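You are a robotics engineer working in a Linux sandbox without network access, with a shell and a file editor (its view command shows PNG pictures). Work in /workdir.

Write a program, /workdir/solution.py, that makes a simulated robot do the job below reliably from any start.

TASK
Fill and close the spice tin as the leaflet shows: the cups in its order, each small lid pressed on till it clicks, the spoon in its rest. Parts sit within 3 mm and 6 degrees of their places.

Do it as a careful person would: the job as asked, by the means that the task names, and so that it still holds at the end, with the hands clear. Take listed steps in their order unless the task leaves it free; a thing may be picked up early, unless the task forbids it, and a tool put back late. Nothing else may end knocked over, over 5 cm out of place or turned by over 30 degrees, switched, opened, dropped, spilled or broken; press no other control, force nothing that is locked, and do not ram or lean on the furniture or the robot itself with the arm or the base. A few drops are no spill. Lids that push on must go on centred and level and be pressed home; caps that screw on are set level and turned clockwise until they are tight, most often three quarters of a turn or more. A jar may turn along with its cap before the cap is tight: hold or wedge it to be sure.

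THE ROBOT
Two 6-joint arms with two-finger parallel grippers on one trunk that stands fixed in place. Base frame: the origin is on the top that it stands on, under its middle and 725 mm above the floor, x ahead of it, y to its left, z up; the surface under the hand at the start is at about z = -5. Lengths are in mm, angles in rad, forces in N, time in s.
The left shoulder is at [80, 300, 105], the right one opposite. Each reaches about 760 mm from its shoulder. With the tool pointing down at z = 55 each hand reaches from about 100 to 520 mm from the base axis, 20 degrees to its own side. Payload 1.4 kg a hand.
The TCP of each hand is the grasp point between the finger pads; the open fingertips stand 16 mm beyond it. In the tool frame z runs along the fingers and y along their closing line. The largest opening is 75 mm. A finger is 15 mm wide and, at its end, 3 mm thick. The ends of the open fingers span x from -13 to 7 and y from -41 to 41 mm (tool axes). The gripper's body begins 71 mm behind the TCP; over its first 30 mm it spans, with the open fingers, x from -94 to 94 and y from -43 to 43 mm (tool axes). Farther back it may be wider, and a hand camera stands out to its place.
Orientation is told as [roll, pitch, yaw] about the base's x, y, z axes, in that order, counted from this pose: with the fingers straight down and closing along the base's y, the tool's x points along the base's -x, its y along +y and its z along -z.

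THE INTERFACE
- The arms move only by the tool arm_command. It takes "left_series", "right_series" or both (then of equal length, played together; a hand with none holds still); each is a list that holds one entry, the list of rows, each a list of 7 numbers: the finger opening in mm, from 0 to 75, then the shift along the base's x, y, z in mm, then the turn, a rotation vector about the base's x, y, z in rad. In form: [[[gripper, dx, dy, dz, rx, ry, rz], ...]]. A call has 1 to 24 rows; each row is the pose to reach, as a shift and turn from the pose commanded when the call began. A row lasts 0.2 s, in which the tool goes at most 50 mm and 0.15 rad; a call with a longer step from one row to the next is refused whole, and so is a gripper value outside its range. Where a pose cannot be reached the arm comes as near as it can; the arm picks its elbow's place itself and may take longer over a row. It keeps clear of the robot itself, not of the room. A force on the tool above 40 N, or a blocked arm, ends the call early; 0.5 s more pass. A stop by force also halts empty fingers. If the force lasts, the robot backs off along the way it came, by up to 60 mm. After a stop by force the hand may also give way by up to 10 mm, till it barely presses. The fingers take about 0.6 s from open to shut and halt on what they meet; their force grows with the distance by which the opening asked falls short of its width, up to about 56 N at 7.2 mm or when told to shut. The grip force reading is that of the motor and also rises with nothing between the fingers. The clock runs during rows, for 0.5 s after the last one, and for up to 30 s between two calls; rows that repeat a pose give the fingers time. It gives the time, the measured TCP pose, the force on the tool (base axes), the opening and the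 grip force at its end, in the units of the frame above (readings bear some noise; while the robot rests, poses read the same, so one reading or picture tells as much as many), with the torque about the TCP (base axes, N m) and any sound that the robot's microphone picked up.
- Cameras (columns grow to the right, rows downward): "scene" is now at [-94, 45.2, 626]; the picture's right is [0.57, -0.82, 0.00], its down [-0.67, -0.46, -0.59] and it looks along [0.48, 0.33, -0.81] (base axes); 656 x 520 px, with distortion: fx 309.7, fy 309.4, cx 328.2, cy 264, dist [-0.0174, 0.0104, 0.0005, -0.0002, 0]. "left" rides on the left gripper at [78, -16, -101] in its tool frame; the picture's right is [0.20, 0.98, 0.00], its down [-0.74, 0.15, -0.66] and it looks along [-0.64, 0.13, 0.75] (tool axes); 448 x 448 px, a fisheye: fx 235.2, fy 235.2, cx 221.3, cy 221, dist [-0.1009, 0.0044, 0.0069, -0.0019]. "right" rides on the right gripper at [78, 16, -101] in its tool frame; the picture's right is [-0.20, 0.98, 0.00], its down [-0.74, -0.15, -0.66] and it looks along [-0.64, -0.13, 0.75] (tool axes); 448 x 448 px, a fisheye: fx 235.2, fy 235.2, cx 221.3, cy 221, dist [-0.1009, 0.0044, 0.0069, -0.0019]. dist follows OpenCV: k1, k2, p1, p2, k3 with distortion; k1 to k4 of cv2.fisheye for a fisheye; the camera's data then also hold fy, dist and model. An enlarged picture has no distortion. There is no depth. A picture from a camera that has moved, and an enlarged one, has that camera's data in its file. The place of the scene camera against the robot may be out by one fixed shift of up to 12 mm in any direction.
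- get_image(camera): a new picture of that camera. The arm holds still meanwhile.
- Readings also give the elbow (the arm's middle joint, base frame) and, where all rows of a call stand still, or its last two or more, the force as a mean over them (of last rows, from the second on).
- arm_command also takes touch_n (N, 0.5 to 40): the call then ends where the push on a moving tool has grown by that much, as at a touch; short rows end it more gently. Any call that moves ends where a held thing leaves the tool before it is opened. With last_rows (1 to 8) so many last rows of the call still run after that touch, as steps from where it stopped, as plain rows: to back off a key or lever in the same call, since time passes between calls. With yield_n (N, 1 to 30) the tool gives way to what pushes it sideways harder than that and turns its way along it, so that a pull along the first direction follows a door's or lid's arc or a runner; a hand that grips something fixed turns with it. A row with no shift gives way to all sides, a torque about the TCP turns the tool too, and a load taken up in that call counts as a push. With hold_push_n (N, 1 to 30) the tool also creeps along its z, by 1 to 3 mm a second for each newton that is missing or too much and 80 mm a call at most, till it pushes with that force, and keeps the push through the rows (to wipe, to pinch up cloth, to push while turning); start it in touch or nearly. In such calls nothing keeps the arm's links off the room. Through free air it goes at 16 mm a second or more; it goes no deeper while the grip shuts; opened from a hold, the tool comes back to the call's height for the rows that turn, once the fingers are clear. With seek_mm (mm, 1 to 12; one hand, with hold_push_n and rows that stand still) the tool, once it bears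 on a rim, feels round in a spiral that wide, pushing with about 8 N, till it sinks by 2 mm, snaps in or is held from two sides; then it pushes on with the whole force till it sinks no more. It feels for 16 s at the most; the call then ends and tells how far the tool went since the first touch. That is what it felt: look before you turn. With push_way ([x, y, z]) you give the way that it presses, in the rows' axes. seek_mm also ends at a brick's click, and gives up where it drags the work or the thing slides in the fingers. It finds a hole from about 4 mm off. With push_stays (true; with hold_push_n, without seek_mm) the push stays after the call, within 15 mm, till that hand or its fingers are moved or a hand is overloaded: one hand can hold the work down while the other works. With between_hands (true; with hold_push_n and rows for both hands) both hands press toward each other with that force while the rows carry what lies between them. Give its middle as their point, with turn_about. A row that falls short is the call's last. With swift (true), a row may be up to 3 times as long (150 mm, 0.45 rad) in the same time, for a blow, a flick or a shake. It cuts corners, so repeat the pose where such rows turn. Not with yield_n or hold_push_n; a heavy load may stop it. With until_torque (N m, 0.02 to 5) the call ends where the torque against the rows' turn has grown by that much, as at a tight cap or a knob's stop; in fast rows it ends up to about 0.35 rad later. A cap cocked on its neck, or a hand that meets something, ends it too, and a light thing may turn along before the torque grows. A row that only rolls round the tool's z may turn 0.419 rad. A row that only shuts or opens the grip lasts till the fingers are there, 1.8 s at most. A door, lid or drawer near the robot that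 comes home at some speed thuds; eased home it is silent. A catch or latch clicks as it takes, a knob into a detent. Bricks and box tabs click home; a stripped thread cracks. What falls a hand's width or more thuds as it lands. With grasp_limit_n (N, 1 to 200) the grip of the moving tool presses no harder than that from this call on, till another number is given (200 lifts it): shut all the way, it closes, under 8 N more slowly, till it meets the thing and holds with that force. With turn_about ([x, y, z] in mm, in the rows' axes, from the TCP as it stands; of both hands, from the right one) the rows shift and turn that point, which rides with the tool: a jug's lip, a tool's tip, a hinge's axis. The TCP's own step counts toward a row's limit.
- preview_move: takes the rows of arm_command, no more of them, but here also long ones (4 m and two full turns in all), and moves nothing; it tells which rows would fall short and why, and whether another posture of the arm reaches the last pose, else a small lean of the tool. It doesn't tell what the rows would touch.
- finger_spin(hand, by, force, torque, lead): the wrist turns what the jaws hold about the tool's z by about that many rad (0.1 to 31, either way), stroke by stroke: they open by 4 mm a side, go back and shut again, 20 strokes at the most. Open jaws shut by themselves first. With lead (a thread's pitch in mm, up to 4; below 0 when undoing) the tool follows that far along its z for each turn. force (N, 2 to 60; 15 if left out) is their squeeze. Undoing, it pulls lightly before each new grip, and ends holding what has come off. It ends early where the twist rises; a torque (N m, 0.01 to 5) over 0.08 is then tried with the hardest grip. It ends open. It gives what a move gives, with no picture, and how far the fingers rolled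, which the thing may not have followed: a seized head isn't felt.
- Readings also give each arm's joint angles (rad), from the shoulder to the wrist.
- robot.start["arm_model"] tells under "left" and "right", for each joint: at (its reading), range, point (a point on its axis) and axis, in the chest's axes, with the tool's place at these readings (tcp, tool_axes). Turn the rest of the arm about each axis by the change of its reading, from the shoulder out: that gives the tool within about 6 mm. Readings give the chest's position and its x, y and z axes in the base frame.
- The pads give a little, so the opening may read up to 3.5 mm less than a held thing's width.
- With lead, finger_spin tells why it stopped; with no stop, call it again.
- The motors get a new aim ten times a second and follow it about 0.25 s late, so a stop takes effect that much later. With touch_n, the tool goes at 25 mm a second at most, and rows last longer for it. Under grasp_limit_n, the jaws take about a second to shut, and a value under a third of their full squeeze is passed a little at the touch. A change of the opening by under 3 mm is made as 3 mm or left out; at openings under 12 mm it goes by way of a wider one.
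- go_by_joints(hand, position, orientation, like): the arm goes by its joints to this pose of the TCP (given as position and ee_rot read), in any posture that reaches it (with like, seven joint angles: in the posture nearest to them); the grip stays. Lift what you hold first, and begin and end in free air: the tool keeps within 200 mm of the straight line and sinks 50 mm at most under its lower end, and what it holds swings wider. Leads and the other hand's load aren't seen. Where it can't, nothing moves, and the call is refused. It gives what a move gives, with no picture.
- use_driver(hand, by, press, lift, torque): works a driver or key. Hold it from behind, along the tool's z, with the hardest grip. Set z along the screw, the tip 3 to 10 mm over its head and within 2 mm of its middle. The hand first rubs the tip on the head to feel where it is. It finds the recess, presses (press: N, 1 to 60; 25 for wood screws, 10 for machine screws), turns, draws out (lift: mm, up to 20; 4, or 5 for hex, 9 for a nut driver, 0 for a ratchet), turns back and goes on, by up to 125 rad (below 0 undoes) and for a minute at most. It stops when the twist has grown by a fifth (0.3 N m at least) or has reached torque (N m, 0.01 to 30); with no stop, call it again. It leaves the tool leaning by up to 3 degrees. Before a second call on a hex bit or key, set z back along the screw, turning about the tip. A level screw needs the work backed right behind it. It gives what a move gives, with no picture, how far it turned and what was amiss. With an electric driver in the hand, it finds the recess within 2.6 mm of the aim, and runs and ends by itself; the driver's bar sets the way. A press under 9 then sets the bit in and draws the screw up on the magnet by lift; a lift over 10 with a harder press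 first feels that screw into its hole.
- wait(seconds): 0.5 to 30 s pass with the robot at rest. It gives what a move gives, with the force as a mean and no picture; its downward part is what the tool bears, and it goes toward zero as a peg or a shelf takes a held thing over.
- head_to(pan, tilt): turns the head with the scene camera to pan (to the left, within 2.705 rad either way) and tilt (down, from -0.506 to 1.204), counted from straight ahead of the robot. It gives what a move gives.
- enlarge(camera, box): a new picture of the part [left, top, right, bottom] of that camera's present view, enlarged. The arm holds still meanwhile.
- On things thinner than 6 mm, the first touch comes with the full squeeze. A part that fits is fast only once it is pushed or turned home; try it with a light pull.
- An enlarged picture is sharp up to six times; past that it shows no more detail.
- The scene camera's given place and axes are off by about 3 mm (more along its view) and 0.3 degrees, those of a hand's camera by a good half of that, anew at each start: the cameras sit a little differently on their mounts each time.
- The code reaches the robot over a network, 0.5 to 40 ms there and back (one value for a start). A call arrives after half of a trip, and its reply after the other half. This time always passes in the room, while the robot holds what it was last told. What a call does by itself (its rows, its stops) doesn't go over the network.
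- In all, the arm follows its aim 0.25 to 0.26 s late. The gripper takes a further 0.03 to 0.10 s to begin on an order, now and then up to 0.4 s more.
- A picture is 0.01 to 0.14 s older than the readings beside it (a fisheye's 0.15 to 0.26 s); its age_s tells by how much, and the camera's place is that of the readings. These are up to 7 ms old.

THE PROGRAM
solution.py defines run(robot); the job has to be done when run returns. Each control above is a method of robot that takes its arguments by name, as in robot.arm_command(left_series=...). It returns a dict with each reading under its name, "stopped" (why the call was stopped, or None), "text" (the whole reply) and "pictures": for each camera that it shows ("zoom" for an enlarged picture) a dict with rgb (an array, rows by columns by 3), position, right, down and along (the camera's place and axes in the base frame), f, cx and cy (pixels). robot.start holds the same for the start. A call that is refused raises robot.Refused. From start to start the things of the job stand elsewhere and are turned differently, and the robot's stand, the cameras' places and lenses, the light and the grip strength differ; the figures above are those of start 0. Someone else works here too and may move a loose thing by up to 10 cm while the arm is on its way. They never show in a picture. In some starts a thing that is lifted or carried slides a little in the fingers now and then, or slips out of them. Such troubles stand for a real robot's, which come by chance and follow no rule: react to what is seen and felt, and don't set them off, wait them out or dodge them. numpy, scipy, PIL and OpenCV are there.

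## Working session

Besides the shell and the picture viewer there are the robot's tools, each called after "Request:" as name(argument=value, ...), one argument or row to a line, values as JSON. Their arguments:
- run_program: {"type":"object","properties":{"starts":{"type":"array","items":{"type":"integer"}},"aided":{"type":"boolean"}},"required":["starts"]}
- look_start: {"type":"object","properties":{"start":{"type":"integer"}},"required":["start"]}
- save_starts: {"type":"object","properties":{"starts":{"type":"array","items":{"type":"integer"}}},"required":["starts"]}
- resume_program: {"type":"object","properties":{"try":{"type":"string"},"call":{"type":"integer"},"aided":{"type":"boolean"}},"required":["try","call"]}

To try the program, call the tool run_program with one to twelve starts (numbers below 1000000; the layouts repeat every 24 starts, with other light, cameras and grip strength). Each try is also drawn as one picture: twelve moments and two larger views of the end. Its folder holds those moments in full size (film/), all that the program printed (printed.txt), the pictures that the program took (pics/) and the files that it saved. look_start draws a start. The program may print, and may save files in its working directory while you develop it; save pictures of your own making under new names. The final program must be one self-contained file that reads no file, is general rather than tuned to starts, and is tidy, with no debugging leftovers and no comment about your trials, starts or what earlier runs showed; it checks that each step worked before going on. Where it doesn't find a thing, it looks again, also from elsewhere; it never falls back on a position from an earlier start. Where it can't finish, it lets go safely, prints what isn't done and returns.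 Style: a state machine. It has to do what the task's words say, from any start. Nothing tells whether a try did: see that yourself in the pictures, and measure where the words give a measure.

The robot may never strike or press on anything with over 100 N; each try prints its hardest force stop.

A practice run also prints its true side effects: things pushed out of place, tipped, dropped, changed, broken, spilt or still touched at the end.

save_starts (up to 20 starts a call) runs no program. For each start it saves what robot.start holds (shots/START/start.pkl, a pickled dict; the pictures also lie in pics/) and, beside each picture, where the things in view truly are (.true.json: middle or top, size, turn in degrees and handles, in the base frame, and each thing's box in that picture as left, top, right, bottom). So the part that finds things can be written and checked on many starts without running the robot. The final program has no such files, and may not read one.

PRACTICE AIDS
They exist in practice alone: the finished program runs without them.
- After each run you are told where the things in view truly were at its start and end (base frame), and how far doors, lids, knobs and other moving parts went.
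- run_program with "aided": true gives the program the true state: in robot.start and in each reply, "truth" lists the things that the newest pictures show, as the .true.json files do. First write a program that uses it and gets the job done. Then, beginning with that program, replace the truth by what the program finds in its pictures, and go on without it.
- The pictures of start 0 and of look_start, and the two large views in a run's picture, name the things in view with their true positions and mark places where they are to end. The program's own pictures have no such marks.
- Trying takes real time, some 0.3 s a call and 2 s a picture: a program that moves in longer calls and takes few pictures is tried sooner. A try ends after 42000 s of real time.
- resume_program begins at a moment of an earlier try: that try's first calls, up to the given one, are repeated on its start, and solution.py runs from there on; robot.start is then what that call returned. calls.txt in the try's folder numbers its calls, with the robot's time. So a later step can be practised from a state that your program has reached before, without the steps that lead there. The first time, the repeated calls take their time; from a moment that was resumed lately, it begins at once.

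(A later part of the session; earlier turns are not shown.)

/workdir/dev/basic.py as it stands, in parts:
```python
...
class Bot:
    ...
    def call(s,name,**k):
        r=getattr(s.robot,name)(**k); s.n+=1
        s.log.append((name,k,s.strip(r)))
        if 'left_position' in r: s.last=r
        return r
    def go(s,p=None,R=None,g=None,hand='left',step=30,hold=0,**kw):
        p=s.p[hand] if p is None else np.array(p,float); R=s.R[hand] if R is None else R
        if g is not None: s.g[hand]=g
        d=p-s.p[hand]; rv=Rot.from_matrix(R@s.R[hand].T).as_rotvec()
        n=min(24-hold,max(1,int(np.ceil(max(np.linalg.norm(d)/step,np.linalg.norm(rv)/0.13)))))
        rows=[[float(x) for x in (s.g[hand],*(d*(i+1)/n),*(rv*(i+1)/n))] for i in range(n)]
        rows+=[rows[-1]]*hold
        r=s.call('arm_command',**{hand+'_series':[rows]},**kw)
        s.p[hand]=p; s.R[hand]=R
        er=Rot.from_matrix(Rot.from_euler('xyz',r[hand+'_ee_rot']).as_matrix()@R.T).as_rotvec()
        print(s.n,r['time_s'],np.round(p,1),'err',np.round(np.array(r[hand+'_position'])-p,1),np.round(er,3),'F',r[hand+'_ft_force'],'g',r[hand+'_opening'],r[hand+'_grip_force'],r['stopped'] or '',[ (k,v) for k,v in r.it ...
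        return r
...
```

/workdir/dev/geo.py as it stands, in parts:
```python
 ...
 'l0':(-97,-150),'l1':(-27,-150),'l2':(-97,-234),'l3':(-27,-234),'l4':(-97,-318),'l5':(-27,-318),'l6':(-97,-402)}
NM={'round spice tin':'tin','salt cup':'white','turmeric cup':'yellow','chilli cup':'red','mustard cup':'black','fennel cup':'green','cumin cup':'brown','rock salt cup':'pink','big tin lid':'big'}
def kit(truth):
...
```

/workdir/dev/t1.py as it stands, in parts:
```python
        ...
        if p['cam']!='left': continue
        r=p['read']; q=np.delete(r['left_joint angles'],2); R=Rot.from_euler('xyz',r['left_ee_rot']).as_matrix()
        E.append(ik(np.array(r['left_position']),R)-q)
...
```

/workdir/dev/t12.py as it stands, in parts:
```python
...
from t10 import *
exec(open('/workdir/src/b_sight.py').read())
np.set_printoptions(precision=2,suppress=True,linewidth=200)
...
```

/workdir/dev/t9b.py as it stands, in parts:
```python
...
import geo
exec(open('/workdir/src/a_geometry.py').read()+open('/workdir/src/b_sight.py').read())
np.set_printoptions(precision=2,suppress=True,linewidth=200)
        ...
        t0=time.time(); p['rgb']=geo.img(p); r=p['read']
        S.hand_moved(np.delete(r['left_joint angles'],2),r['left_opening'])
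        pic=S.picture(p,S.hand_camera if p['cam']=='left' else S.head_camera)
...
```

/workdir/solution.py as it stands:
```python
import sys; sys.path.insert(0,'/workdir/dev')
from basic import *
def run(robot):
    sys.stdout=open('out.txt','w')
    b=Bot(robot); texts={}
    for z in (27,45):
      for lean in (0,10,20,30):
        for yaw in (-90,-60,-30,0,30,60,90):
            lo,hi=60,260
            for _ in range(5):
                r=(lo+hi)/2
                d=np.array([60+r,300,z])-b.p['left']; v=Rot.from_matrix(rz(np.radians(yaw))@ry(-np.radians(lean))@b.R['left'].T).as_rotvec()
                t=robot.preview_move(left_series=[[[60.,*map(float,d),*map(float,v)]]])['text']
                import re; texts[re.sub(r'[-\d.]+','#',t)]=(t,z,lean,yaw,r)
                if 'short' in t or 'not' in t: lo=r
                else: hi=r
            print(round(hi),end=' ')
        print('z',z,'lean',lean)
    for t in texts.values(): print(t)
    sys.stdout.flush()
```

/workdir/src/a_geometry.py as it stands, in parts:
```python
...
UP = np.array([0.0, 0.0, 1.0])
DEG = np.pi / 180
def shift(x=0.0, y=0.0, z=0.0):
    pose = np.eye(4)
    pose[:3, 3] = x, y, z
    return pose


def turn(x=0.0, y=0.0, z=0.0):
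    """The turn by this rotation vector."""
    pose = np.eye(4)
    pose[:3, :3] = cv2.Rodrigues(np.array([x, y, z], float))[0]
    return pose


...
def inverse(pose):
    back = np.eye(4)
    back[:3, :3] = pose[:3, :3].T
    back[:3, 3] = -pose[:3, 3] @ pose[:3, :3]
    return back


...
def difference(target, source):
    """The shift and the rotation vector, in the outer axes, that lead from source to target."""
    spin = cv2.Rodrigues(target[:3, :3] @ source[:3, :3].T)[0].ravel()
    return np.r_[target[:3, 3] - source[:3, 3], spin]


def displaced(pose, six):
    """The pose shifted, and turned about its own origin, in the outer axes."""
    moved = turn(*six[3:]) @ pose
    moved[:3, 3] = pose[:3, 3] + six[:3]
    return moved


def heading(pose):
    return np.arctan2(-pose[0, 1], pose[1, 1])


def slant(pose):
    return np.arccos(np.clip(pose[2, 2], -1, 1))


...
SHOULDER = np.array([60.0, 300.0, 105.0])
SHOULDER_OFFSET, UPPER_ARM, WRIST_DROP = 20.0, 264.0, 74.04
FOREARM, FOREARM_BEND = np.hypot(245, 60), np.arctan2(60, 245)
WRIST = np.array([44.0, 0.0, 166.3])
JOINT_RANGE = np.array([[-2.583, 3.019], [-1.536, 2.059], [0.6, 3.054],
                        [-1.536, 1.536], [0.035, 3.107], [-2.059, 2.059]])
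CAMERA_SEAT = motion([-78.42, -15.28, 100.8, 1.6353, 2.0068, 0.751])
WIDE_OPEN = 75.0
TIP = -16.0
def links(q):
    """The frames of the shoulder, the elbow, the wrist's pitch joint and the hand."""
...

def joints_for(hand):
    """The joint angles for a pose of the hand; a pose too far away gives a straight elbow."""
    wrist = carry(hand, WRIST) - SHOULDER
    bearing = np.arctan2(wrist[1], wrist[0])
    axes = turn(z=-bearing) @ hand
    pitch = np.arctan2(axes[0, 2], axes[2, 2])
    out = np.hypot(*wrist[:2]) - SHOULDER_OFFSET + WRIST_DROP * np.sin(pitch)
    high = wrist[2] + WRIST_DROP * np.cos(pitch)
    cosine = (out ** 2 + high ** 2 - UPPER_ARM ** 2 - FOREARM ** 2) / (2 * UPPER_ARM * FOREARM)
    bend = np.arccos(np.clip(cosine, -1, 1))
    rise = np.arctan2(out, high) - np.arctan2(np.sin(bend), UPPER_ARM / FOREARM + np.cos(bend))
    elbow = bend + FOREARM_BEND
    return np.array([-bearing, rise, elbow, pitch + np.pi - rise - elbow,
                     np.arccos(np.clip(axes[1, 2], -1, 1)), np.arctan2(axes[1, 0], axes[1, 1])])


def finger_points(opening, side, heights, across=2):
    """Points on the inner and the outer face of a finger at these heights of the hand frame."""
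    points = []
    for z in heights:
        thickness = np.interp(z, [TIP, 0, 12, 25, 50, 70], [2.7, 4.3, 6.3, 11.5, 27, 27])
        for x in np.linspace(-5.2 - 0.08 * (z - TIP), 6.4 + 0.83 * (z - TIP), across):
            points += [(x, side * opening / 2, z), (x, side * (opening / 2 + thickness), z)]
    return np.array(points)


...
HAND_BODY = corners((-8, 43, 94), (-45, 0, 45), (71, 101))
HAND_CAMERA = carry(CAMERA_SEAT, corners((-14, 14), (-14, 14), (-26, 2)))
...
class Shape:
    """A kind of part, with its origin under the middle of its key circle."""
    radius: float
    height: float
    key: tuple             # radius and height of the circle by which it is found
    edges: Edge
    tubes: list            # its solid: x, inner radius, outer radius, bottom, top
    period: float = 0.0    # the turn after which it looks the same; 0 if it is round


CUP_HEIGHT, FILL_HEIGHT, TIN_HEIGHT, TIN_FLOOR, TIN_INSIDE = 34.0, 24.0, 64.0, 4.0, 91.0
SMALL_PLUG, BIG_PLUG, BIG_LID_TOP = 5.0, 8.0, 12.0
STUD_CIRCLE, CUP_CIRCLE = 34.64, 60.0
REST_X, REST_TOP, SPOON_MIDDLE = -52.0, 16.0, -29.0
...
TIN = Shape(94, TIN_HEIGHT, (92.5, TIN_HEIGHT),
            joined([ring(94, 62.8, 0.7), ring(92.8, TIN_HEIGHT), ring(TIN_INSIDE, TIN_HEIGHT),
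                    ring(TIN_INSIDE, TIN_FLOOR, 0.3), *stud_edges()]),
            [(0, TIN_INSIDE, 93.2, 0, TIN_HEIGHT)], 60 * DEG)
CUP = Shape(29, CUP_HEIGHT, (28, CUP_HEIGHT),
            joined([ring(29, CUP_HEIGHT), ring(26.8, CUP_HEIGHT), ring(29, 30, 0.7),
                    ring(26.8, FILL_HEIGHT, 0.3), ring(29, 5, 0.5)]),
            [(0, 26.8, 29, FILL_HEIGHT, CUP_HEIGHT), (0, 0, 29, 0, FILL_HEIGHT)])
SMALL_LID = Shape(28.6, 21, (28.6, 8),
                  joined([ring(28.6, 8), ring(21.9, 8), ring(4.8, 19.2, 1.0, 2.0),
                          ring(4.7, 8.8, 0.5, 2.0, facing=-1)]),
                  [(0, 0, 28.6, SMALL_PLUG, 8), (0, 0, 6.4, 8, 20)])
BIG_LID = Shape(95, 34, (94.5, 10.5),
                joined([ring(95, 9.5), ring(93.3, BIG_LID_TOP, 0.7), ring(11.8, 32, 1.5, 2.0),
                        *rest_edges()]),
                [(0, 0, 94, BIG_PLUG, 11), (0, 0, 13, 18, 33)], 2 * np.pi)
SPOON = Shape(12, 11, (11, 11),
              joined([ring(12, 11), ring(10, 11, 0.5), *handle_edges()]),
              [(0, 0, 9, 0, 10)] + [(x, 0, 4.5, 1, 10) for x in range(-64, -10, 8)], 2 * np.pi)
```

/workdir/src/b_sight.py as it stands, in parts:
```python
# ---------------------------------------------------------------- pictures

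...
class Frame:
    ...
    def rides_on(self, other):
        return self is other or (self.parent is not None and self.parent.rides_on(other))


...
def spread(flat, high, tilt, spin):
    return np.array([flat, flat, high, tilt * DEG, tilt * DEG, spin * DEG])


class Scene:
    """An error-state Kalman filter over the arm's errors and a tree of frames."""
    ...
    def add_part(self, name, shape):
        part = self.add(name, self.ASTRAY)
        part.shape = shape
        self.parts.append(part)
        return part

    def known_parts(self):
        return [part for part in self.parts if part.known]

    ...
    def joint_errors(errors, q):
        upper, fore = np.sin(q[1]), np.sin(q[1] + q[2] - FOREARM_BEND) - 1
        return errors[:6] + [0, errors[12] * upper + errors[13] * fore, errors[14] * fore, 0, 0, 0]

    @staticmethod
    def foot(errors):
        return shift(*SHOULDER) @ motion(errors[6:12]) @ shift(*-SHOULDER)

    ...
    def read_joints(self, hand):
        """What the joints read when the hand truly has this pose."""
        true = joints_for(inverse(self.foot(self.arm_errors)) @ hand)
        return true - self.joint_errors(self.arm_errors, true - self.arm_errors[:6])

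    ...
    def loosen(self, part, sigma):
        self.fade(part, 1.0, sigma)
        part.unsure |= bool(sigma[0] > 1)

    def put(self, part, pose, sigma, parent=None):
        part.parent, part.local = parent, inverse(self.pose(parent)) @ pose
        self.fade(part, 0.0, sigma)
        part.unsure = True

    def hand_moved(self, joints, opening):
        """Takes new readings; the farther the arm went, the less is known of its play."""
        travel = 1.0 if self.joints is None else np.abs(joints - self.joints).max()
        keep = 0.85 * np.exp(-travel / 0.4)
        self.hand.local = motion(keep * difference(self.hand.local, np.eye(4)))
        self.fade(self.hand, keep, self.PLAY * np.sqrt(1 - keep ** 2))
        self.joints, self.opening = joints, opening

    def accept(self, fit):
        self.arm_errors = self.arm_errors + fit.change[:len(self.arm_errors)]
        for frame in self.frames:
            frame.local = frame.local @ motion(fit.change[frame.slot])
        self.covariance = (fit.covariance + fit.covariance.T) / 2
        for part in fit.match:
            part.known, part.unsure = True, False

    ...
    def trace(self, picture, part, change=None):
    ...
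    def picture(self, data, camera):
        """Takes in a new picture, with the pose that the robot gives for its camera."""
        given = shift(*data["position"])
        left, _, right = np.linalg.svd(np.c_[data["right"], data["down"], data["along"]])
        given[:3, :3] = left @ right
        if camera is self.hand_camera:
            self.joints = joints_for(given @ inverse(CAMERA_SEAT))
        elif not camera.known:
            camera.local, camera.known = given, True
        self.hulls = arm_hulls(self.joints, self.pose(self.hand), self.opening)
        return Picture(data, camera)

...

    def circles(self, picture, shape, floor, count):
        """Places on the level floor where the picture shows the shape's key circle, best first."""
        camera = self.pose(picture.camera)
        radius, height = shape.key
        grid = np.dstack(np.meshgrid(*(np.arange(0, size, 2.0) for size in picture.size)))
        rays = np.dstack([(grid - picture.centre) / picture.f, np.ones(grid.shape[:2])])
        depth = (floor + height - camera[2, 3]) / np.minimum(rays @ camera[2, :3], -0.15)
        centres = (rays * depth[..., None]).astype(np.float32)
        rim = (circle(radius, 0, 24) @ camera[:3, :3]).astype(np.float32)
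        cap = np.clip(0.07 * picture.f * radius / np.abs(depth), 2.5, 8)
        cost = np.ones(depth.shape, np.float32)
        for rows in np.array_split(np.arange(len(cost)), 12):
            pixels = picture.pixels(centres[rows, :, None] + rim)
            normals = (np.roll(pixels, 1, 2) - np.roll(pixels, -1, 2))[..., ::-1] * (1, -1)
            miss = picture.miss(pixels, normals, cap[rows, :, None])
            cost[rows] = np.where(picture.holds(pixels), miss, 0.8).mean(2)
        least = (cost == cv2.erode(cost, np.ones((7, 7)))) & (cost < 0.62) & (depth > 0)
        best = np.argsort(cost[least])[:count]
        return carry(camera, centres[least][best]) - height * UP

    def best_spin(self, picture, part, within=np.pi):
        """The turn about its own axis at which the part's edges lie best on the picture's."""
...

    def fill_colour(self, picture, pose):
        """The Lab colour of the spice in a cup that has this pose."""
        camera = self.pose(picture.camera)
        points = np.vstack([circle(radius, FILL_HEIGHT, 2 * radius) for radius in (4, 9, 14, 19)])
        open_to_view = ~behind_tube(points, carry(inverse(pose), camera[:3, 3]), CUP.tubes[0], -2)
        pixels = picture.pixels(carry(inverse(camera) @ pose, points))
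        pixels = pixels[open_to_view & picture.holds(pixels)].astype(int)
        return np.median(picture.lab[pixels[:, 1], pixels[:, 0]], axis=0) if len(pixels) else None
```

```bash
cd /workdir && python3 - <<'E'
s=open('src/a_geometry.py').read()
a=s.index("def joints_for"); b=s.index("def finger_points")
s=s[:a]+'''def joints_for(hand):
    """The joint angles for one or many poses of the hand; too far away, the elbow is straight."""
    x, y, z = (hand[..., :3, :3] @ WRIST + hand[..., :3, 3] - SHOULDER).T
    bearing = np.arctan2(y, x)
    ahead, left, up = np.moveaxis(hand[..., :3, :3], (-2, -1), (0, 1))
    across = left * np.cos(bearing) - ahead * np.sin(bearing)
    pitch = np.arctan2(ahead[2] * np.cos(bearing) + left[2] * np.sin(bearing), up[2])
    out = np.hypot(x, y) - SHOULDER_OFFSET + WRIST_DROP * np.sin(pitch)
    high = z + WRIST_DROP * np.cos(pitch)
    cosine = (out ** 2 + high ** 2 - UPPER_ARM ** 2 - FOREARM ** 2) / (2 * UPPER_ARM * FOREARM)
    bend = np.arccos(np.clip(cosine, -1, 1))
    rise = np.arctan2(out, high) - np.arctan2(np.sin(bend), UPPER_ARM / FOREARM + np.cos(bend))
    elbow = bend + FOREARM_BEND
    return np.array([-bearing, rise, elbow, pitch + np.pi - rise - elbow,
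                     np.arccos(np.clip(across[2], -1, 1)), np.arctan2(across[0], across[1])]).T


def finger_span(z):
    """The near and the far edge of a finger at this height of the hand frame."""
    return -5.2 - 0.08 * (z - TIP), 6.4 + 0.83 * (z - TIP)


'''+s[b:]
s=s.replace("np.linspace(-5.2 - 0.08 * (z - TIP), 6.4 + 0.83 * (z - TIP), across)","np.linspace(*finger_span(z), across)")
open('src/a_geometry.py','w').write(s)

s=open('src/b_sight.py').read()
s=s.replace('''        upper, fore = np.sin(q[1]), np.sin(q[1] + q[2] - FOREARM_BEND) - 1
        return errors[:6] + [0, errors[12] * upper + errors[13] * fore, errors[14] * fore, 0, 0, 0]
''','''        upper, fore = np.sin(q[..., 1:2]), np.sin(q[..., 1:2] + q[..., 2:3] - FOREARM_BEND) - 1
        return (errors[:6] + upper * [0, errors[12], 0, 0, 0, 0]
                + fore * [0, errors[13], errors[14], 0, 0, 0])
''')
s=s.replace("joints_for(inverse(self.foot(self.arm_errors)) @ hand)","joints_for(inverse(self.foot(self.arm_errors)) @ hand @ inverse(self.hand.local))")
s+='''
    def taken(self, spot, shape):
        """Tells whether a known part stands in the way of such a part at that spot."""
        for part in self.known_parts():
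            x, y, z = spot - self.pose(part)[:3, 3]
            sizes = sorted([shape.radius, part.shape.radius])
            within = TIN in (shape, part.shape) and np.hypot(x, y) < sizes[1] - sizes[0] + 3
            level = 8 - shape.height < z < part.shape.height - 8
            if np.hypot(x, y) < sum(sizes) - 8 and level and not within:
                return True
        return False

    def try_at(self, picture, part, spot, sigma):
        self.put(part, shift(*spot), sigma)
        if part.shape.period:
            part.local = part.local @ turn(z=self.best_spin(picture, part))
        return self.fit(picture, [part]) if self.trace(picture, part).in_view > 0.55 else None

    def search(self, picture, floors, sigma):
        """Looks all over the picture for the parts that are not known, on floors of any height."""
        def missing(shape):
            return [part for part in self.parts if part.shape is shape and not part.known]

        finds = []
        for shape, floor in product(filter(missing, SHAPES), floors):
            count = 4 + sum(part.shape is shape for part in self.parts)
            spots = [spot for spot in self.circles(picture, shape, floor)
                     if not self.taken(spot, shape)]
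            for spot in spots[:count]:
                fit = self.try_at(picture, missing(shape)[0], spot, sigma)
                if fit and min(fit.match.values()) > shape.sure_match:
                    finds.append((min(fit.match.values()), shape, spot))
        for _, shape, spot in sorted(finds, key=lambda find: -find[0]):
            if missing(shape) and not self.taken(spot, shape):
                part = missing(shape)[0]
                fit = self.try_at(picture, part, spot, sigma)
                if fit and fit.match[part] > shape.sure_match:
                    self.accept(fit)
                    part.colour = self.fill_colour(picture, part) if shape is CUP else None
'''
s=s.replace("def circles(self, picture, shape, floor, count):","def circles(self, picture, shape, floor):").replace("np.argsort(cost[least])[:count]","np.argsort(cost[least])[:60]")
s=s.replace('''def fill_colour(self, picture, pose):
        """The Lab colour of the spice in a cup that has this pose."""
        camera = self.pose(picture.camera)
''','''def fill_colour(self, picture, cup):
        """The Lab colour of the spice in the cup."""
        camera, pose = self.pose(picture.camera), self.pose(cup)
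''').replace(", axis=0) if len(pixels) else None",", axis=0)")
open('src/b_sight.py','w').write(s)
s=open('src/a_geometry.py').read()
s=s.replace('''0 if it is round
''','''0 if it is round
    sure_match: float = 0.62
''')
s+="SHAPES = TIN, CUP, SMALL_LID, BIG_LID, SPOON\n"
open('src/a_geometry.py','w').write(s)
E
cat > src/c_plan.py <<'E'
# ---------------------------------------------------------------- choosing a grip

@dataclass
class Handling:
    """How a kind of part is held and put in its place."""
    width: float           # where it is gripped
    squeeze: float
    openings: tuple        # for coming down on it: the usual one, and the one for tight places
    stages: tuple          # the heights over its seat at which it is aligned
    grips: list            # each a cost, the hand's pose in the part's frame, and a skew
    pressed: bool = False


@dataclass
class Plan:
    """The hand's poses in the part's frame before and after closing, and the part's seat."""
    cost: float
    reach: np.ndarray
    hold: np.ndarray
    seat: np.ndarray
    opening: float


def grip_pose(lean, x, z):
    """The hand with this lean, and the end of its fingers at x, reaching down to z."""
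    return shift(x, 0, z + 5 * abs(np.sin(lean))) @ turn(y=-lean) @ shift(-0.6, 0, -TIP)


def cup_grips():
    """Grips on the cup's outside; the longer the line of contact, the better."""
    wall = np.outer(np.arange(12, CUP_HEIGHT, 0.25), UP)
    grips = []
    for lean, x, depth in product(range(0, 45, 4), np.arange(-4, 12, 1.5), (10, 12, 14, 17, 20)):
        grip = grip_pose(lean * DEG, x, CUP_HEIGHT - depth)
        across, _, high = carry(inverse(grip), wall).T
        near, far = finger_span(high)
        inside = np.clip(np.minimum(across - near, far - across) / 2 - 0.5, 0, 1) * (high > TIP)
        contact = 0.25 * inside.sum()
        if contact > 5:
            grips.append((25 / contact + (lean / 50) ** 2, grip, 0.0))
    return grips


def small_lid_grips():
    return [(((lean - 8) / 20) ** 2, grip_pose(lean * DEG, 0.05 * lean - 1, 9.5), 0.0)
            for lean in range(0, 41, 4)]


def big_lid_grips():
    return [(((lean - 15) / 20) ** 2, turn(z=spin * DEG) @ grip_pose(lean * DEG, 0, 16), 0.0)
            for lean, spin in product(range(0, 41, 5), range(0, 360, 10))]


def spoon_grips():
    """Far away, the fingers close askew on the handle, which turns the spoon square to them."""
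    return [(((lean - 15) / 25) ** 2 + (skew / 15) ** 2 + ((x + 32) / 20) ** 2,
             shift(x) @ turn(z=way) @ grip_pose(lean * DEG, 0, 2), skew * DEG)
            for lean, skew, x, way in product(range(5, 46, 5), range(-40, 41, 5),
                                              (-32, -42, -52), (0, np.pi))]


HANDLING = {
    CUP: Handling(58, 22, (WIDE_OPEN, 62), (38, 9), cup_grips()),
    SMALL_LID: Handling(14, 45, (40, 24), (9,), small_lid_grips(), pressed=True),
    BIG_LID: Handling(28, 50, (60, 40), (30, 12), big_lid_grips(), pressed=True),
    SPOON: Handling(11, 22, (40, 19), (8,), spoon_grips()),
}
LOW_LIFT, CLEAR_AIR = 48.0, 14.0
SPINS = np.array([turn(z=spin * DEG) for spin in range(0, 360, 5)])
OWN_COLUMNS = (SHOULDER[:2], 80.0), ((0, 0), 60.0)


def joint_margin(joints):
    return np.minimum(joints - JOINT_RANGE[:, 0], JOINT_RANGE[:, 1] - joints).min(-1)


def carry_many(poses, points):
    return points @ poses[..., :3, :3].swapaxes(-1, -2) + poses[..., None, :3, 3]


def own_clearance(scene, hands):
    """How far the hand stays from the arm's foot and from the head's pole."""
    hands = inverse(scene.foot(scene.arm_errors)) @ hands
    points = carry_many(hands, np.vstack([HAND_BODY, HAND_CAMERA]))[..., :2]
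    return np.min([np.linalg.norm(points - middle, axis=-1).min(-1) - radius
                   for middle, radius in OWN_COLUMNS], axis=0)


class Site:
    """The surroundings of a place where the hand comes straight down."""

    def __init__(self, scene, pose, apart_from, rise):
        self.scene, self.pose, self.rise = scene, pose, rise
        self.tubes = []
        for part in scene.known_parts():
            where = scene.pose(part)
            if part is not apart_from and np.linalg.norm((where - pose)[:2, 3]) < 260:
                self.tubes += [(carry(where, (x, 0, top)), inner or -np.inf, outer)
                               for x, inner, outer, _, top in part.shape.tubes]

    def clearance(self, points):
        """The least gap between each set of points and the parts around."""
        gap = np.full(len(points), 99.0)
        span = np.linalg.norm(points[..., :2] - self.pose[:2, 3], axis=-1).max()
        for top, inner, outer in self.tubes:
            low = points[:, points[..., 2].min(0) < top[2] + 12] - top
            if low.size and np.linalg.norm(top[:2] - self.pose[:2, 3]) < span + outer + 12:
                radius = np.hypot(low[..., 0], low[..., 1])
                beside = np.maximum(inner - radius, radius - outer)
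                gap = np.minimum(gap, np.maximum(beside, low[..., 2]).min(1))
        return gap

    def costs(self, grips, opening):
        """What it costs to have the hand at each of these poses of the site's frame."""
        hands = self.pose @ grips
        both = np.concatenate([hands, shift(z=self.rise) @ hands])
        margin = joint_margin(self.scene.read_joints(both)).reshape(2, -1).min(0)
        own = own_clearance(self.scene, hands)
        fingers = np.vstack([finger_points(opening, side, (-16, -13, -10, -7, -4, 0, 5, 12, 20, 30),
                                           5) for side in (-1, 1)])
        gap = np.minimum(self.clearance(carry_many(hands, fingers)),
                         self.clearance(carry_many(hands, HAND_CAMERA)) - 6)
        costs = (((0.16 - margin).clip(0) / 0.08) ** 2 + ((15 - own).clip(0) / 8) ** 2
                 + 6 * np.exp(-gap / 1.5) + (joints_for(hands)[:, 5] / 2.5) ** 2)
        return np.where((margin > 0.02) & (own > 0) & (gap > -1.5), costs, np.inf)


def plan_grip(scene, part, base, seat, rise):
    """The best way to take the part and to set it on the base's seat, or None."""
    handling = HANDLING[part.shape]
    source = Site(scene, scene.pose(part), part, LOW_LIFT)
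    target = Site(scene, scene.pose(base) @ seat, part, rise)
    spins = SPINS[:1] if part.shape.period else SPINS
    best = None
    for cost, grip, skew in sorted(handling.grips, key=lambda grip: grip[0]):
        bound = best.cost if best else np.inf
        if cost >= bound:
            break
        placing = cost + target.costs(spins @ grip, handling.openings[1])
        reach = displaced(grip, np.r_[0, 0, 0, 0, 0, skew])
        reach[:3, 3] += carry(grip, TIP * UP) - carry(reach, TIP * UP)
        for extra, opening in enumerate(handling.openings):
            if placing.min() + extra < bound:
                costs = placing.min() + extra + source.costs(spins @ reach, opening)
                if costs.min() < bound:
                    spin, bound = spins[costs.argmin()], costs.min()
                    best = Plan(bound, spin @ reach, spin @ grip,
                                seat @ spins[placing.argmin()] @ inverse(spin), opening)
    return best
E
cat > src/d_robot.py <<'E'
# ---------------------------------------------------------------- moving and looking

class Setback(Exception):
    """A step did not go as it should."""


class Arm:
    """Moves the left hand to true poses. Every move counts from the pose that is read."""
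    SWIFT, GENTLE, SLOW = 42.0, 20.0, 7.0
    ROW_TURN = 0.135
    ROWS = 22

    def __init__(self, robot, scene):
        self.robot, self.scene = robot, scene
        self.asked_opening = WIDE_OPEN
        self.clicked = False
        self.take(robot.start)

    def take(self, reply):
        roll, pitch, yaw = reply["left_ee_rot"]
        read = shift(*reply["left_position"]) @ turn(z=yaw) @ turn(y=pitch) @ turn(x=roll)
        self.scene.hand_moved(joints_for(read), reply["left_opening"])
        self.push = reply["left_ft_force"][2]

    def pose(self):
        return self.scene.pose(self.scene.hand)

    def command(self, steps, **options):
        rows = [[float(self.asked_opening), *map(float, step)] for step in steps]
        try:
            reply = self.robot.arm_command(left_series=[rows], **options)
        except self.robot.Refused as refusal:
            raise Setback(f"a move was refused: {refusal}") from refusal
        self.take(reply)
        self.clicked |= "click" in reply["text"].lower()
        if reply["stopped"] or "out of reach" in reply["text"]:
            raise Setback(f"a move ended early: {reply['stopped'] or 'out of reach'}")

    def set_fingers(self, opening, squeeze=None):
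        wait = 2 + int(abs(opening - self.scene.opening) / 25)
        self.asked_opening = opening
        self.command(np.zeros((wait, 6)), **({"grasp_limit_n": squeeze} if squeeze else {}))

    def paced(self, path, pace):
        """One pose for each row along the path, starting and ending at half the pace."""
        steps = np.array([difference(b, a) for a, b in zip(path, path[1:])])
        lengths = np.maximum(np.linalg.norm(steps[:, :3], axis=1) / pace,
                             np.linalg.norm(steps[:, 3:], axis=1) / self.ROW_TURN) + 1e-9
        count = int(np.ceil(lengths.sum()))
        shares = np.r_[(np.arange(count) + 0.5) / count, 1] if lengths.sum() > 0.5 else [1]
        marks = np.interp(shares, np.r_[0, lengths.cumsum()] / lengths.sum(), range(len(path)))
        indices = np.minimum(marks.astype(int), len(steps) - 1)
        return [displaced(path[i], (mark - i) * steps[i]) for i, mark in zip(indices, marks)]

    def follow(self, *legs):
        """Goes along the legs, each a list of poses and a pace, and comes to rest."""
        rows = [links(self.scene.joints)[-1]]
        for poses, pace in legs:
            path = [links(self.scene.read_joints(pose))[-1] for pose in poses]
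            rows += self.paced(rows[-1:] + path, pace)
        while len(rows) > 1:
            steps = [difference(row, rows[0]) for row in rows[1:self.ROWS + 1]]
            rows = rows[len(steps):]
            self.command(steps + steps[-1:] * (2 if len(rows) == 1 else 0))

    def go(self, pose, pace=GENTLE):
        self.follow(([pose], pace))

    def raised(self, pose, height):
        """The pose lifted to that height, or as near to it as the arm reaches."""
        poses = np.array([shift(z=rise) @ pose
                          for rise in np.linspace(max(height - pose[2, 3], 0), 0, 30)])
        in_reach = joint_margin(self.scene.read_joints(poses)) > 0.03
        return poses[in_reach.argmax()] if in_reach.any() else pose

    def swing(self, start, end, height):
        """A way round the arm's foot from start to end, at that height where the arm reaches it."""
        joints = joints_for(np.array([start, end]))
        offsets = np.array([start[:3, 3], end[:3, 3]]) - SHOULDER
        polar = np.c_[np.hypot(*offsets[:, :2].T), np.arctan2(offsets[:, 1], offsets[:, 0])]
        poses = []
        for share in np.linspace(0, 1, 17)[1:-1]:
            mix = np.array([1 - share, share])
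            pose, (radius, bearing) = links(mix @ joints)[-1], mix @ polar
            outward = turn(z=bearing)[:3, 0]
            pose[:3, 3] = SHOULDER + radius * outward + (offsets[:, 2].min() - 5) * UP
            while own_clearance(self.scene, pose) < 6:
                pose[:3, 3] += 3 * outward
            poses.append(self.raised(pose, max(height, mix @ offsets[:, 2] + SHOULDER[2])))
        return poses + [end]

    def travel(self, goal, height):
        """Goes straight up, across with the TCP at that height or more, and straight down."""
        start, end = self.raised(self.pose(), height), self.raised(goal, height)
        self.follow(([start], self.GENTLE), (self.swing(start, end, height), self.SWIFT),
                    ([goal], self.GENTLE))


class Eyes:
    """Takes enlarged pictures with the hand's and the head's camera."""
    HAND_WINDOW = [100, 40, 340, 260]
    HEAD = {"pan": 0.5, "tilt": 0.95}

    def __init__(self, robot, scene):
        self.robot, self.scene = robot, scene
        robot.head_to(**self.HEAD)
        self.whole = robot.get_image(camera="scene")["pictures"]["scene"]

    def enlarged(self, camera, box):
        data = self.robot.enlarge(camera=camera.name, box=box)["pictures"]["zoom"]
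        return self.scene.picture(data, camera)

    def from_hand(self):
        return self.enlarged(self.scene.hand_camera, self.HAND_WINDOW)

    def from_head(self, point, radius):
        """A picture of all that lies within the radius of the point."""
        whole = self.whole
        x, y, depth = (np.subtract(point, whole["position"]) @ whole[axis]
                       for axis in ("right", "down", "along"))
        half = whole["f"] * radius / depth * np.hypot(1, np.array([x, y]) / depth)
        middle = np.array([whole["cx"], whole["cy"]]) + whole["f"] * np.array([x, y]) / depth
        middle = middle.clip(half, np.array(whole["rgb"].shape[1::-1]) - half - 1)
        box = [int(value) for value in (*(middle - half), *(middle + half))]
        return self.enlarged(self.scene.head_camera, box)
E
cat > src/e_task.py <<'E'
# ---------------------------------------------------------------- the job

# The leaflet's cups in its order: the spice, its Lab colour, and its bearing in the tin in degrees,
# counted to the left from the back. The first cup goes in the middle.
SPICES = (("salt", (88, 0, 4), None), ("mustard", (22, 2, 0), 90), ("chilli", (42, 55, 40), 30),
          ("turmeric", (72, 15, 70), -30), ("rock salt", (70, 22, 12), -90),
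          ("cumin", (42, 12, 25), -150), ("fennel", (58, -22, 42), 150))

# Where the hand waits while the head looks round: bearing in degrees and distance from its foot.
LOOKOUTS = (130, 270), (-45, 300), (55, 350), (5, 300), (25, 330), (-20, 330)
TILES = (260, 330), (260, 560), (280, 740), (400, 60), (220, 130), (200, -40), (430, 560)
ON_THE_MAT = spread(3, 0.05, 0.04, 2)
ANYWHERE = spread(3, 2.5, 3, 3)
IN_THE_HAND = spread(1.5, 1.5, 2, 2)
SLIDING = spread(0.7, 1, 1, 0.7)
NUDGED = spread(0.5, 0.1, 0.15, 0.5)
ON_ITS_SEAT = spread(1, 1, 1, 1.5)
MOST_TRIES = 6
HARDEST_PUSH = 30.0


class State(Enum):
    SURVEY = auto()
    CALIBRATE = auto()
    CHOOSE = auto()
    APPROACH = auto()
    GRASP = auto()
    CARRY = auto()
    ALIGN = auto()
    SET_DOWN = auto()
    PRESS = auto()
    RELEASE = auto()
    CHECK = auto()
    RECOVER = auto()
    WITHDRAW = auto()
    END = auto()


@dataclass
class Step:
    """One step of the leaflet: a part of this shape goes on a seat of an earlier step's part."""
    name: str
    shape: Shape
    on: "Step"
    seat: np.ndarray
    colour: tuple = None
    part: Frame = None
    tries: int = 0
    done: bool = False


def leaflet(tin):
    first = Step("tin", TIN, None, np.eye(4), part=tin, done=True)
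    cups = [Step(f"{name} cup", CUP, first, shift(z=TIN_FLOOR) if bearing is None
                 else turn(z=bearing * DEG) @ shift(CUP_CIRCLE, 0, TIN_FLOOR), colour)
            for name, colour, bearing in SPICES]
    lids = [Step(f"lid of the {cup.name}", SMALL_LID, cup, shift(z=CUP_HEIGHT - SMALL_PLUG))
            for cup in cups]
    big_lid = Step("big lid", BIG_LID, first, shift(z=TIN_HEIGHT - BIG_PLUG))
    rest = shift(REST_X, 0, BIG_LID_TOP) @ turn(z=-90 * DEG) @ shift(-SPOON_MIDDLE)
    return [*cups, *lids, big_lid, Step("spoon", SPOON, big_lid, rest)]


def lookout(bearing, distance, height=150.0):
    return (shift(*SHOULDER[:2], height) @ turn(z=bearing * DEG) @ shift(distance)
            @ turn(y=-8 * DEG))


class Assembly:
    """The state machine. Each state is the method of its name and gives the next state."""

    def __init__(self, robot):
        self.scene = Scene()
        self.arm, self.eyes = Arm(robot, self.scene), Eyes(robot, self.scene)
        self.tin = self.scene.add_part("tin", TIN)
        self.steps = leaflet(self.tin)
        for number, step in enumerate(self.steps):
            self.scene.add_part(f"part {number}", step.shape)
        self.step = self.plan = None
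        self.calibrated = False

    def run(self):
        state = State.SURVEY
        while state is not State.END:
            state = self.advance(state)
        undone = [step.name for step in self.steps if not step.done]
        print("Not done: " + ", ".join(undone) if undone else "The tin is filled and closed.")

    def advance(self, state):
        try:
            return getattr(self, state.name.lower())()
        except Setback as setback:
            print(f"{state.name}, {self.step.name if self.step else 'start'}: {setback}")
            return {State.RECOVER: State.WITHDRAW, State.WITHDRAW: State.END}.get(
                state, State.RECOVER)

    # What the states share.

    @property
    def part(self):
        return self.step.part

    @property
    def base(self):
        return self.step.on.part

    @property
    def handling(self):
        return HANDLING[self.step.shape]

    def loose(self, shape):
        return [part for part in self.scene.known_parts()
                if part.shape is shape and part.parent is None]

    def skyline(self):
        """The height at which a thing passes over all that stands on the mat."""
        return CLEAR_AIR + max([TIN_HEIGHT] + [
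            self.scene.pose(part)[2, 3] + part.shape.height
            for part in self.scene.known_parts() if part.parent is not self.scene.hand])

    def travel_empty(self, goal):
        self.arm.travel(goal, self.skyline() - TIP + 4)

    def look(self):
        """Takes a picture with the hand's camera and gives the parts that it shows."""
        return self.scene.observe(self.eyes.from_hand())[0]

    def look_from_head(self, pose, radius=135):
        return self.scene.observe(self.eyes.from_head(pose[:3, 3], radius))[0]

    def seat_pose(self, height=0.0):
        return self.scene.pose(self.base) @ self.plan.seat @ shift(z=height)

    def hand_for(self, pose):
        """The hand's pose that gives the held part this pose."""
        return pose @ inverse(self.part.local)

    def error_from(self, pose):
        """How far the part is from the pose: sideways, upwards, in tilt and in spin."""
        off = inverse(pose) @ self.scene.pose(self.part)
        spin = abs(heading(off)) if self.part.shape.period else 0.0
        return np.hypot(*off[:2, 3]), off[2, 3], slant(off), spin

    def check_grip(self):
        if abs(self.scene.opening - (self.handling.width - 1)) > 3.5:
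            raise Setback("the fingers do not hold it")

    def look_at_held(self):
        self.check_grip()
        self.scene.loosen(self.part, SLIDING)
        seen = self.look()
        if self.step.shape is BIG_LID:
            seen |= self.look_from_head(self.scene.pose(self.part))
        if self.part not in seen:
            raise Setback("it does not show in the fingers")
        return seen

    def touched(self):
        """Allows for what the hand may have pushed while it was down in the tin."""
        self.scene.loosen(self.tin, NUDGED * [1, 1, 0.1, 0.1, 0.1, 1])
        for part in self.scene.known_parts():
            if part.parent is self.tin:
                self.scene.loosen(part, NUDGED)

    # The states.

    def survey(self):
        """Looks for every part that is not known, with the arm in several places if need be."""
        sigma = ANYWHERE if self.calibrated else ON_THE_MAT
        for place in LOOKOUTS:
            self.travel_empty(lookout(*place))
            for tile in (*TILES, None) if self.calibrated else TILES:
                picture = self.eyes.from_head((*tile, 20), 175) if tile else self.eyes.from_hand()
                self.scene.observe(picture)
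                self.scene.search(picture, [0.0], sigma)
                if all(part.known for part in self.scene.parts):
                    return State.CHOOSE if self.calibrated else State.CALIBRATE
        return State.CHOOSE if self.calibrated else State.CALIBRATE

    def calibrate(self):
        """Views the parts from several postures, which tells the arm's errors."""
        for bearing, distance, height, lean, spin in (
                (60, 390, 125, 15, -40), (55, 330, 110, 5, 45), (8, 280, 115, 8, 0),
                (-35, 260, 105, 25, 70), (-50, 330, 105, 5, 0), (-45, 270, 105, 20, -75)):
            self.travel_empty(lookout(bearing, distance, height) @ turn(y=8 * DEG)
                              @ turn(z=spin * DEG) @ turn(y=-lean * DEG))
            self.look()
        self.calibrated = True
        return State.CHOOSE

    def choose(self):
        """Takes the next step of the leaflet and picks the part for it."""
        waiting = [step for step in self.steps if not step.done]
        if not waiting or waiting[0].tries >= MOST_TRIES:
            return State.WITHDRAW
        self.step = waiting[0]
        self.step.tries += 1
        parts = self.loose(self.step.shape)
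        if self.step.shape is CUP and parts:
            gaps = np.array([[np.linalg.norm(part.colour - step.colour) ** 2 for part in parts]
                             for step in waiting if step.shape is CUP])
            parts = [parts[j] for i, j in zip(*linear_sum_assignment(gaps)) if i == 0]
        if not parts or not self.base.known:
            return State.SURVEY
        middle = self.scene.pose(self.tin)[:3, 3]
        self.step.part = min(parts, key=lambda p: np.linalg.norm(p.local[:3, 3] - middle))
        return State.APPROACH

    def approach(self):
        """Brings the open hand over the part and makes sure that it is still there."""
        rise = self.skyline() - (self.scene.pose(self.base) @ self.step.seat)[2, 3]
        self.plan = plan_grip(self.scene, self.part, self.base, self.step.seat, rise)
        if self.plan is None:
            raise Setback("no grip reaches both it and its seat")
        self.arm.asked_opening = self.plan.opening
        self.travel_empty(shift(z=36) @ self.scene.pose(self.part) @ self.plan.reach)
        if self.part not in self.look():
            self.part.known = False
            self.scene.search(self.eyes.from_hand(), [0.0], ANYWHERE)
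            return State.CHOOSE
        return State.GRASP

    def grasp(self):
        for height in (4, 0):
            self.arm.go(shift(z=height) @ self.scene.pose(self.part) @ self.plan.reach)
            if height and self.part not in self.look():
                raise Setback("it is no longer between the fingers")
        self.arm.set_fingers(0, self.handling.squeeze)
        self.scene.put(self.part, self.arm.pose() @ inverse(self.plan.hold), IN_THE_HAND,
                       self.scene.hand)
        self.check_grip()
        return State.CARRY

    def carry(self):
        self.arm.go(shift(z=12) @ self.arm.pose(), Arm.SLOW)
        self.look_at_held()
        goal = self.hand_for(self.seat_pose(self.skyline() - self.seat_pose()[2, 3]))
        self.arm.travel(goal, goal[2, 3])
        if not any(part.rides_on(self.tin) for part in self.look_at_held()):
            raise Setback("the tin is not where it was")
        return State.ALIGN

    def align(self):
        """Lowers the part by stages, and at each one corrects its pose by sight."""
        for height in self.handling.stages:
            room = 0.7 if height == self.handling.stages[-1] else 1.2
            for _ in range(6):
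                self.arm.go(self.hand_for(self.seat_pose(height)), 12)
                self.look_at_held()
                aside, above, tilt, spin = self.error_from(self.seat_pose(height))
                if aside < room and abs(above) < 2.5 and max(tilt, spin) < 1.2 * DEG:
                    break
        return State.PRESS if self.handling.pressed else State.SET_DOWN

    def set_down(self):
        for _ in range(3):
            self.arm.go(self.hand_for(self.seat_pose(-1.2)), Arm.SLOW)
            self.touched()
            self.look_at_held()
            if self.error_from(self.seat_pose())[1] < 0.8:
                return State.RELEASE
        raise Setback("it does not come down on its seat")

    def press(self):
        """Pushes the lid straight down, a little harder each time, until it clicks."""
        self.arm.clicked = False
        self.arm.go(self.hand_for(self.seat_pose(2)), Arm.SLOW)
        self.look_at_held()
        home = links(self.scene.read_joints(self.hand_for(self.seat_pose())))[-1]
        pushed = np.zeros(6)
        while not self.arm.clicked and self.arm.push < HARDEST_PUSH and pushed[2] > -30:
            step = 0.6 * difference(home, links(self.scene.joints)[-1])
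            step[2] = -2
            pushed += step
            self.arm.command([step] * 3)
        self.touched()
        self.look_at_held()
        self.arm.command([-pushed * share for share in (0.25, 0.5, 0.7, 0.7)])
        return State.RELEASE

    def release(self):
        self.scene.put(self.part, self.scene.pose(self.part), ON_ITS_SEAT, self.base)
        self.arm.set_fingers(self.handling.openings[1])
        self.arm.follow(([shift(z=18) @ self.arm.pose()], Arm.SLOW),
                        ([shift(z=48) @ self.arm.pose()], Arm.GENTLE))
        self.touched()
        return State.CHECK

    def check(self):
        if self.part not in self.look():
            raise Setback("it does not show on its seat")
        aside, above, tilt, spin = self.error_from(self.seat_pose())
        if aside > 2.5 or abs(above) > 1.5 or max(tilt, spin) > 4 * DEG:
            print(f"it sits {aside:.1f} mm aside and {above:.1f} mm high")
        self.step.done = True
        return State.CHOOSE

    def recover(self):
        return State.WITHDRAW

    def withdraw(self):
        self.travel_empty(lookout(75, 300))
        return State.END


def run(robot):
    Assembly(robot).run()
E
cat > dev/hook.py <<'E'


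# ---------------------------------------------------------------- DEV HOOK
import sys, pickle, time, os, traceback
np.set_printoptions(precision=1, suppress=True, linewidth=200)
cv2.setNumThreads(1)
KIND = {TIN: 'T', CUP: 'c', SMALL_LID: 'l', BIG_LID: 'B', SPOON: 'S'}
def nm(p): return KIND[p.shape] + (str((p.slot.start - 39) // 6 % 7) if p.shape in (CUP, SMALL_LID) else '')
def six(a, b=np.eye(4)): return difference(a, b) * [1, 1, 1, 57.3, 57.3, 57.3]
def snap(S):
    return dict(e=S.arm_errors.copy(), c=S.covariance.copy(), j=S.joints, o=S.opening,
                f=[(S.frames.index(f.parent) if f.parent else None, f.local.copy(), f.known, f.unsure, f.colour) for f in S.frames])
class Spy:
    def __init__(s, robot):
        s.r = robot; s.start = robot.start; s.Refused = robot.Refused; s.n = 0; s.truth = {}; s.t = 0; s.texts = open('texts.txt', 'w'); os.makedirs('obs', exist_ok=True)
    def __getattr__(s, name):
        def call(**k):
            r = getattr(s.r, name)(**k); s.n += 1; s.last = r
            s.texts.write(f"#{s.n} {name} {k}\n{r['text']}\n{r.get('truth') if r['pictures'] else ''}\n"); s.texts.flush()
            if name == 'arm_command':
                s.t = r['time_s']; rows = k['left_series'][0]
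                extra = [l for l in r['text'].split('\n') if l and not l.startswith(('right', 'chest', 'head', 'left', 'time'))]
                print(f"  #{s.n} t{s.t:.0f} {len(rows)}r g{rows[-1][0]:.0f}", np.array(rows[-1][1:]) * [1, 1, 1, 57.3, 57.3, 57.3], 'p', r['left_position'], 'F', r['left_ft_force'], 'o', r['left_opening'], r['stopped'] or '', extra or '')
            if name == 'enlarge':
                d = dict(r['pictures']['zoom']); d['rgb'] = cv2.imencode('.png', d['rgb'], [cv2.IMWRITE_PNG_COMPRESSION, 1])[1]
                pickle.dump((d, k['camera'], snap(s.A.scene), r.get('truth')), open(f'obs/{s.n}.pkl', 'wb'))
            return r
        return call
def run(robot):
    out = sys.stdout; sys.stdout = open('out.txt', 'w', buffering=1); t0 = time.process_time()
    spy = Spy(robot); A = Assembly(spy); spy.A = A; S = A.scene; notes = []
    observe, search, advance = S.observe, S.search, A.advance
    def obs(picture, *a, **k):
        seen, exp = observe(picture, *a, **k); e = ''
        if A.step and A.plan and A.step.part is not None and A.part.known:
            if A.part.parent is not None: e = f"seat{six(S.pose(A.part), A.seat_pose())}"
            if A.part.parent in (None, S.hand): e += f" hand{six(inverse(A.arm.pose()) @ S.pose(A.part) @ A.plan.hold)}"
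        print(f"  #{spy.n} {picture.camera.name[0].upper()}", ' '.join(f'{nm(p)}:{v * 100:.0f}' for p, v in seen.items()), 'MISS ' * any(p not in seen for p in exp) + ' '.join(nm(p) for p in exp if p not in seen), e)
        pickle.dump((snap(S), [S.frames.index(p) for p in seen]), open(f'obs/{spy.n}b.pkl', 'wb'))
        return seen, exp
    def srch(picture, *a, **k):
        before = S.known_parts(); t = time.process_time(); search(picture, *a, **k)
        print(f"  #{spy.n} search {time.process_time() - t:.1f}s", *[f'{nm(p)}{six(S.pose(p))[[0, 1, 2, 5]]}{p.colour if p.shape is CUP else ""}' for p in S.known_parts() if p not in before])
        pickle.dump((snap(S), [S.frames.index(p) for p in S.known_parts()]), open(f'obs/{spy.n}b.pkl', 'wb'))
    def adv(state):
        print(state.name, A.step.name if A.step and state is not State.CHOOSE else '', f'cpu{time.process_time() - t0:.0f}')
        nxt = advance(state)
        if nxt is State.RECOVER: notes.append(f'{state.name}@{spy.n}')
        if state is State.APPROACH and A.plan: print('  plan', round(A.plan.cost, 1), 'lean', round(slant(A.plan.hold) / DEG), 'tip', carry(turn(z=-heading(A.plan.hold)) @ A.plan.hold, TIP * UP), 'open', A.plan.opening, 'yaw', round(heading(A.arm.pose()) / DEG), round(heading(A.seat_pose() @ A.plan.hold) / DEG), 'skew', round((heading(A.plan.reach) - heading(A.plan.hold)) / DEG))
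        if state in (State.CALIBRATE, State.WITHDRAW): print('  arm', S.arm_errors * np.r_[[57] * 6, 1, 1, 1, [57] * 6], 'seat', six(S.hand_camera.local, CAMERA_SEAT))
        return OPTIONS(A, state, nxt) or nxt
    S.observe, S.search, A.advance = obs, srch, adv
    try: A.run()
    except Exception: traceback.print_exc(file=sys.stdout); raise
    finally: sys.stdout.flush(); sys.stdout = out
    print('undone', [s.name for s in A.steps if not s.done][:1], notes, f'cpu {time.process_time() - t0:.0f}')
def OPTIONS(A, state, nxt): pass
E
cat > build.sh <<'E'
#!/bin/bash
# build.sh [dev [extra.py]]
cd /workdir
python3 - "$@" <<'P'
import sys,glob
s='\n\n'.join(open(f).read() for f in sorted(glob.glob('src/*.py')))
open('dev/sol.py','w').write(s+open('dev/hook.py').read())
if sys.argv[1:]: s="import os; os.environ['OMP_NUM_THREADS']=os.environ['OPENBLAS_NUM_THREADS']='1'\n"+s+open('dev/hook.py').read()+''.join(open(f).read() for f in sys.argv[2:])
open('solution.py','w').write(s)
P
python3 -c "import solution" && wc -l solution.py
E
chmod +x build.sh; cat > dev/o_cal.py <<'E'
def OPTIONS(A, state, nxt):
    if state is State.CALIBRATE: return State.END
E
./build.sh dev dev/o_cal.py
```

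```text
1380 solution.py
```

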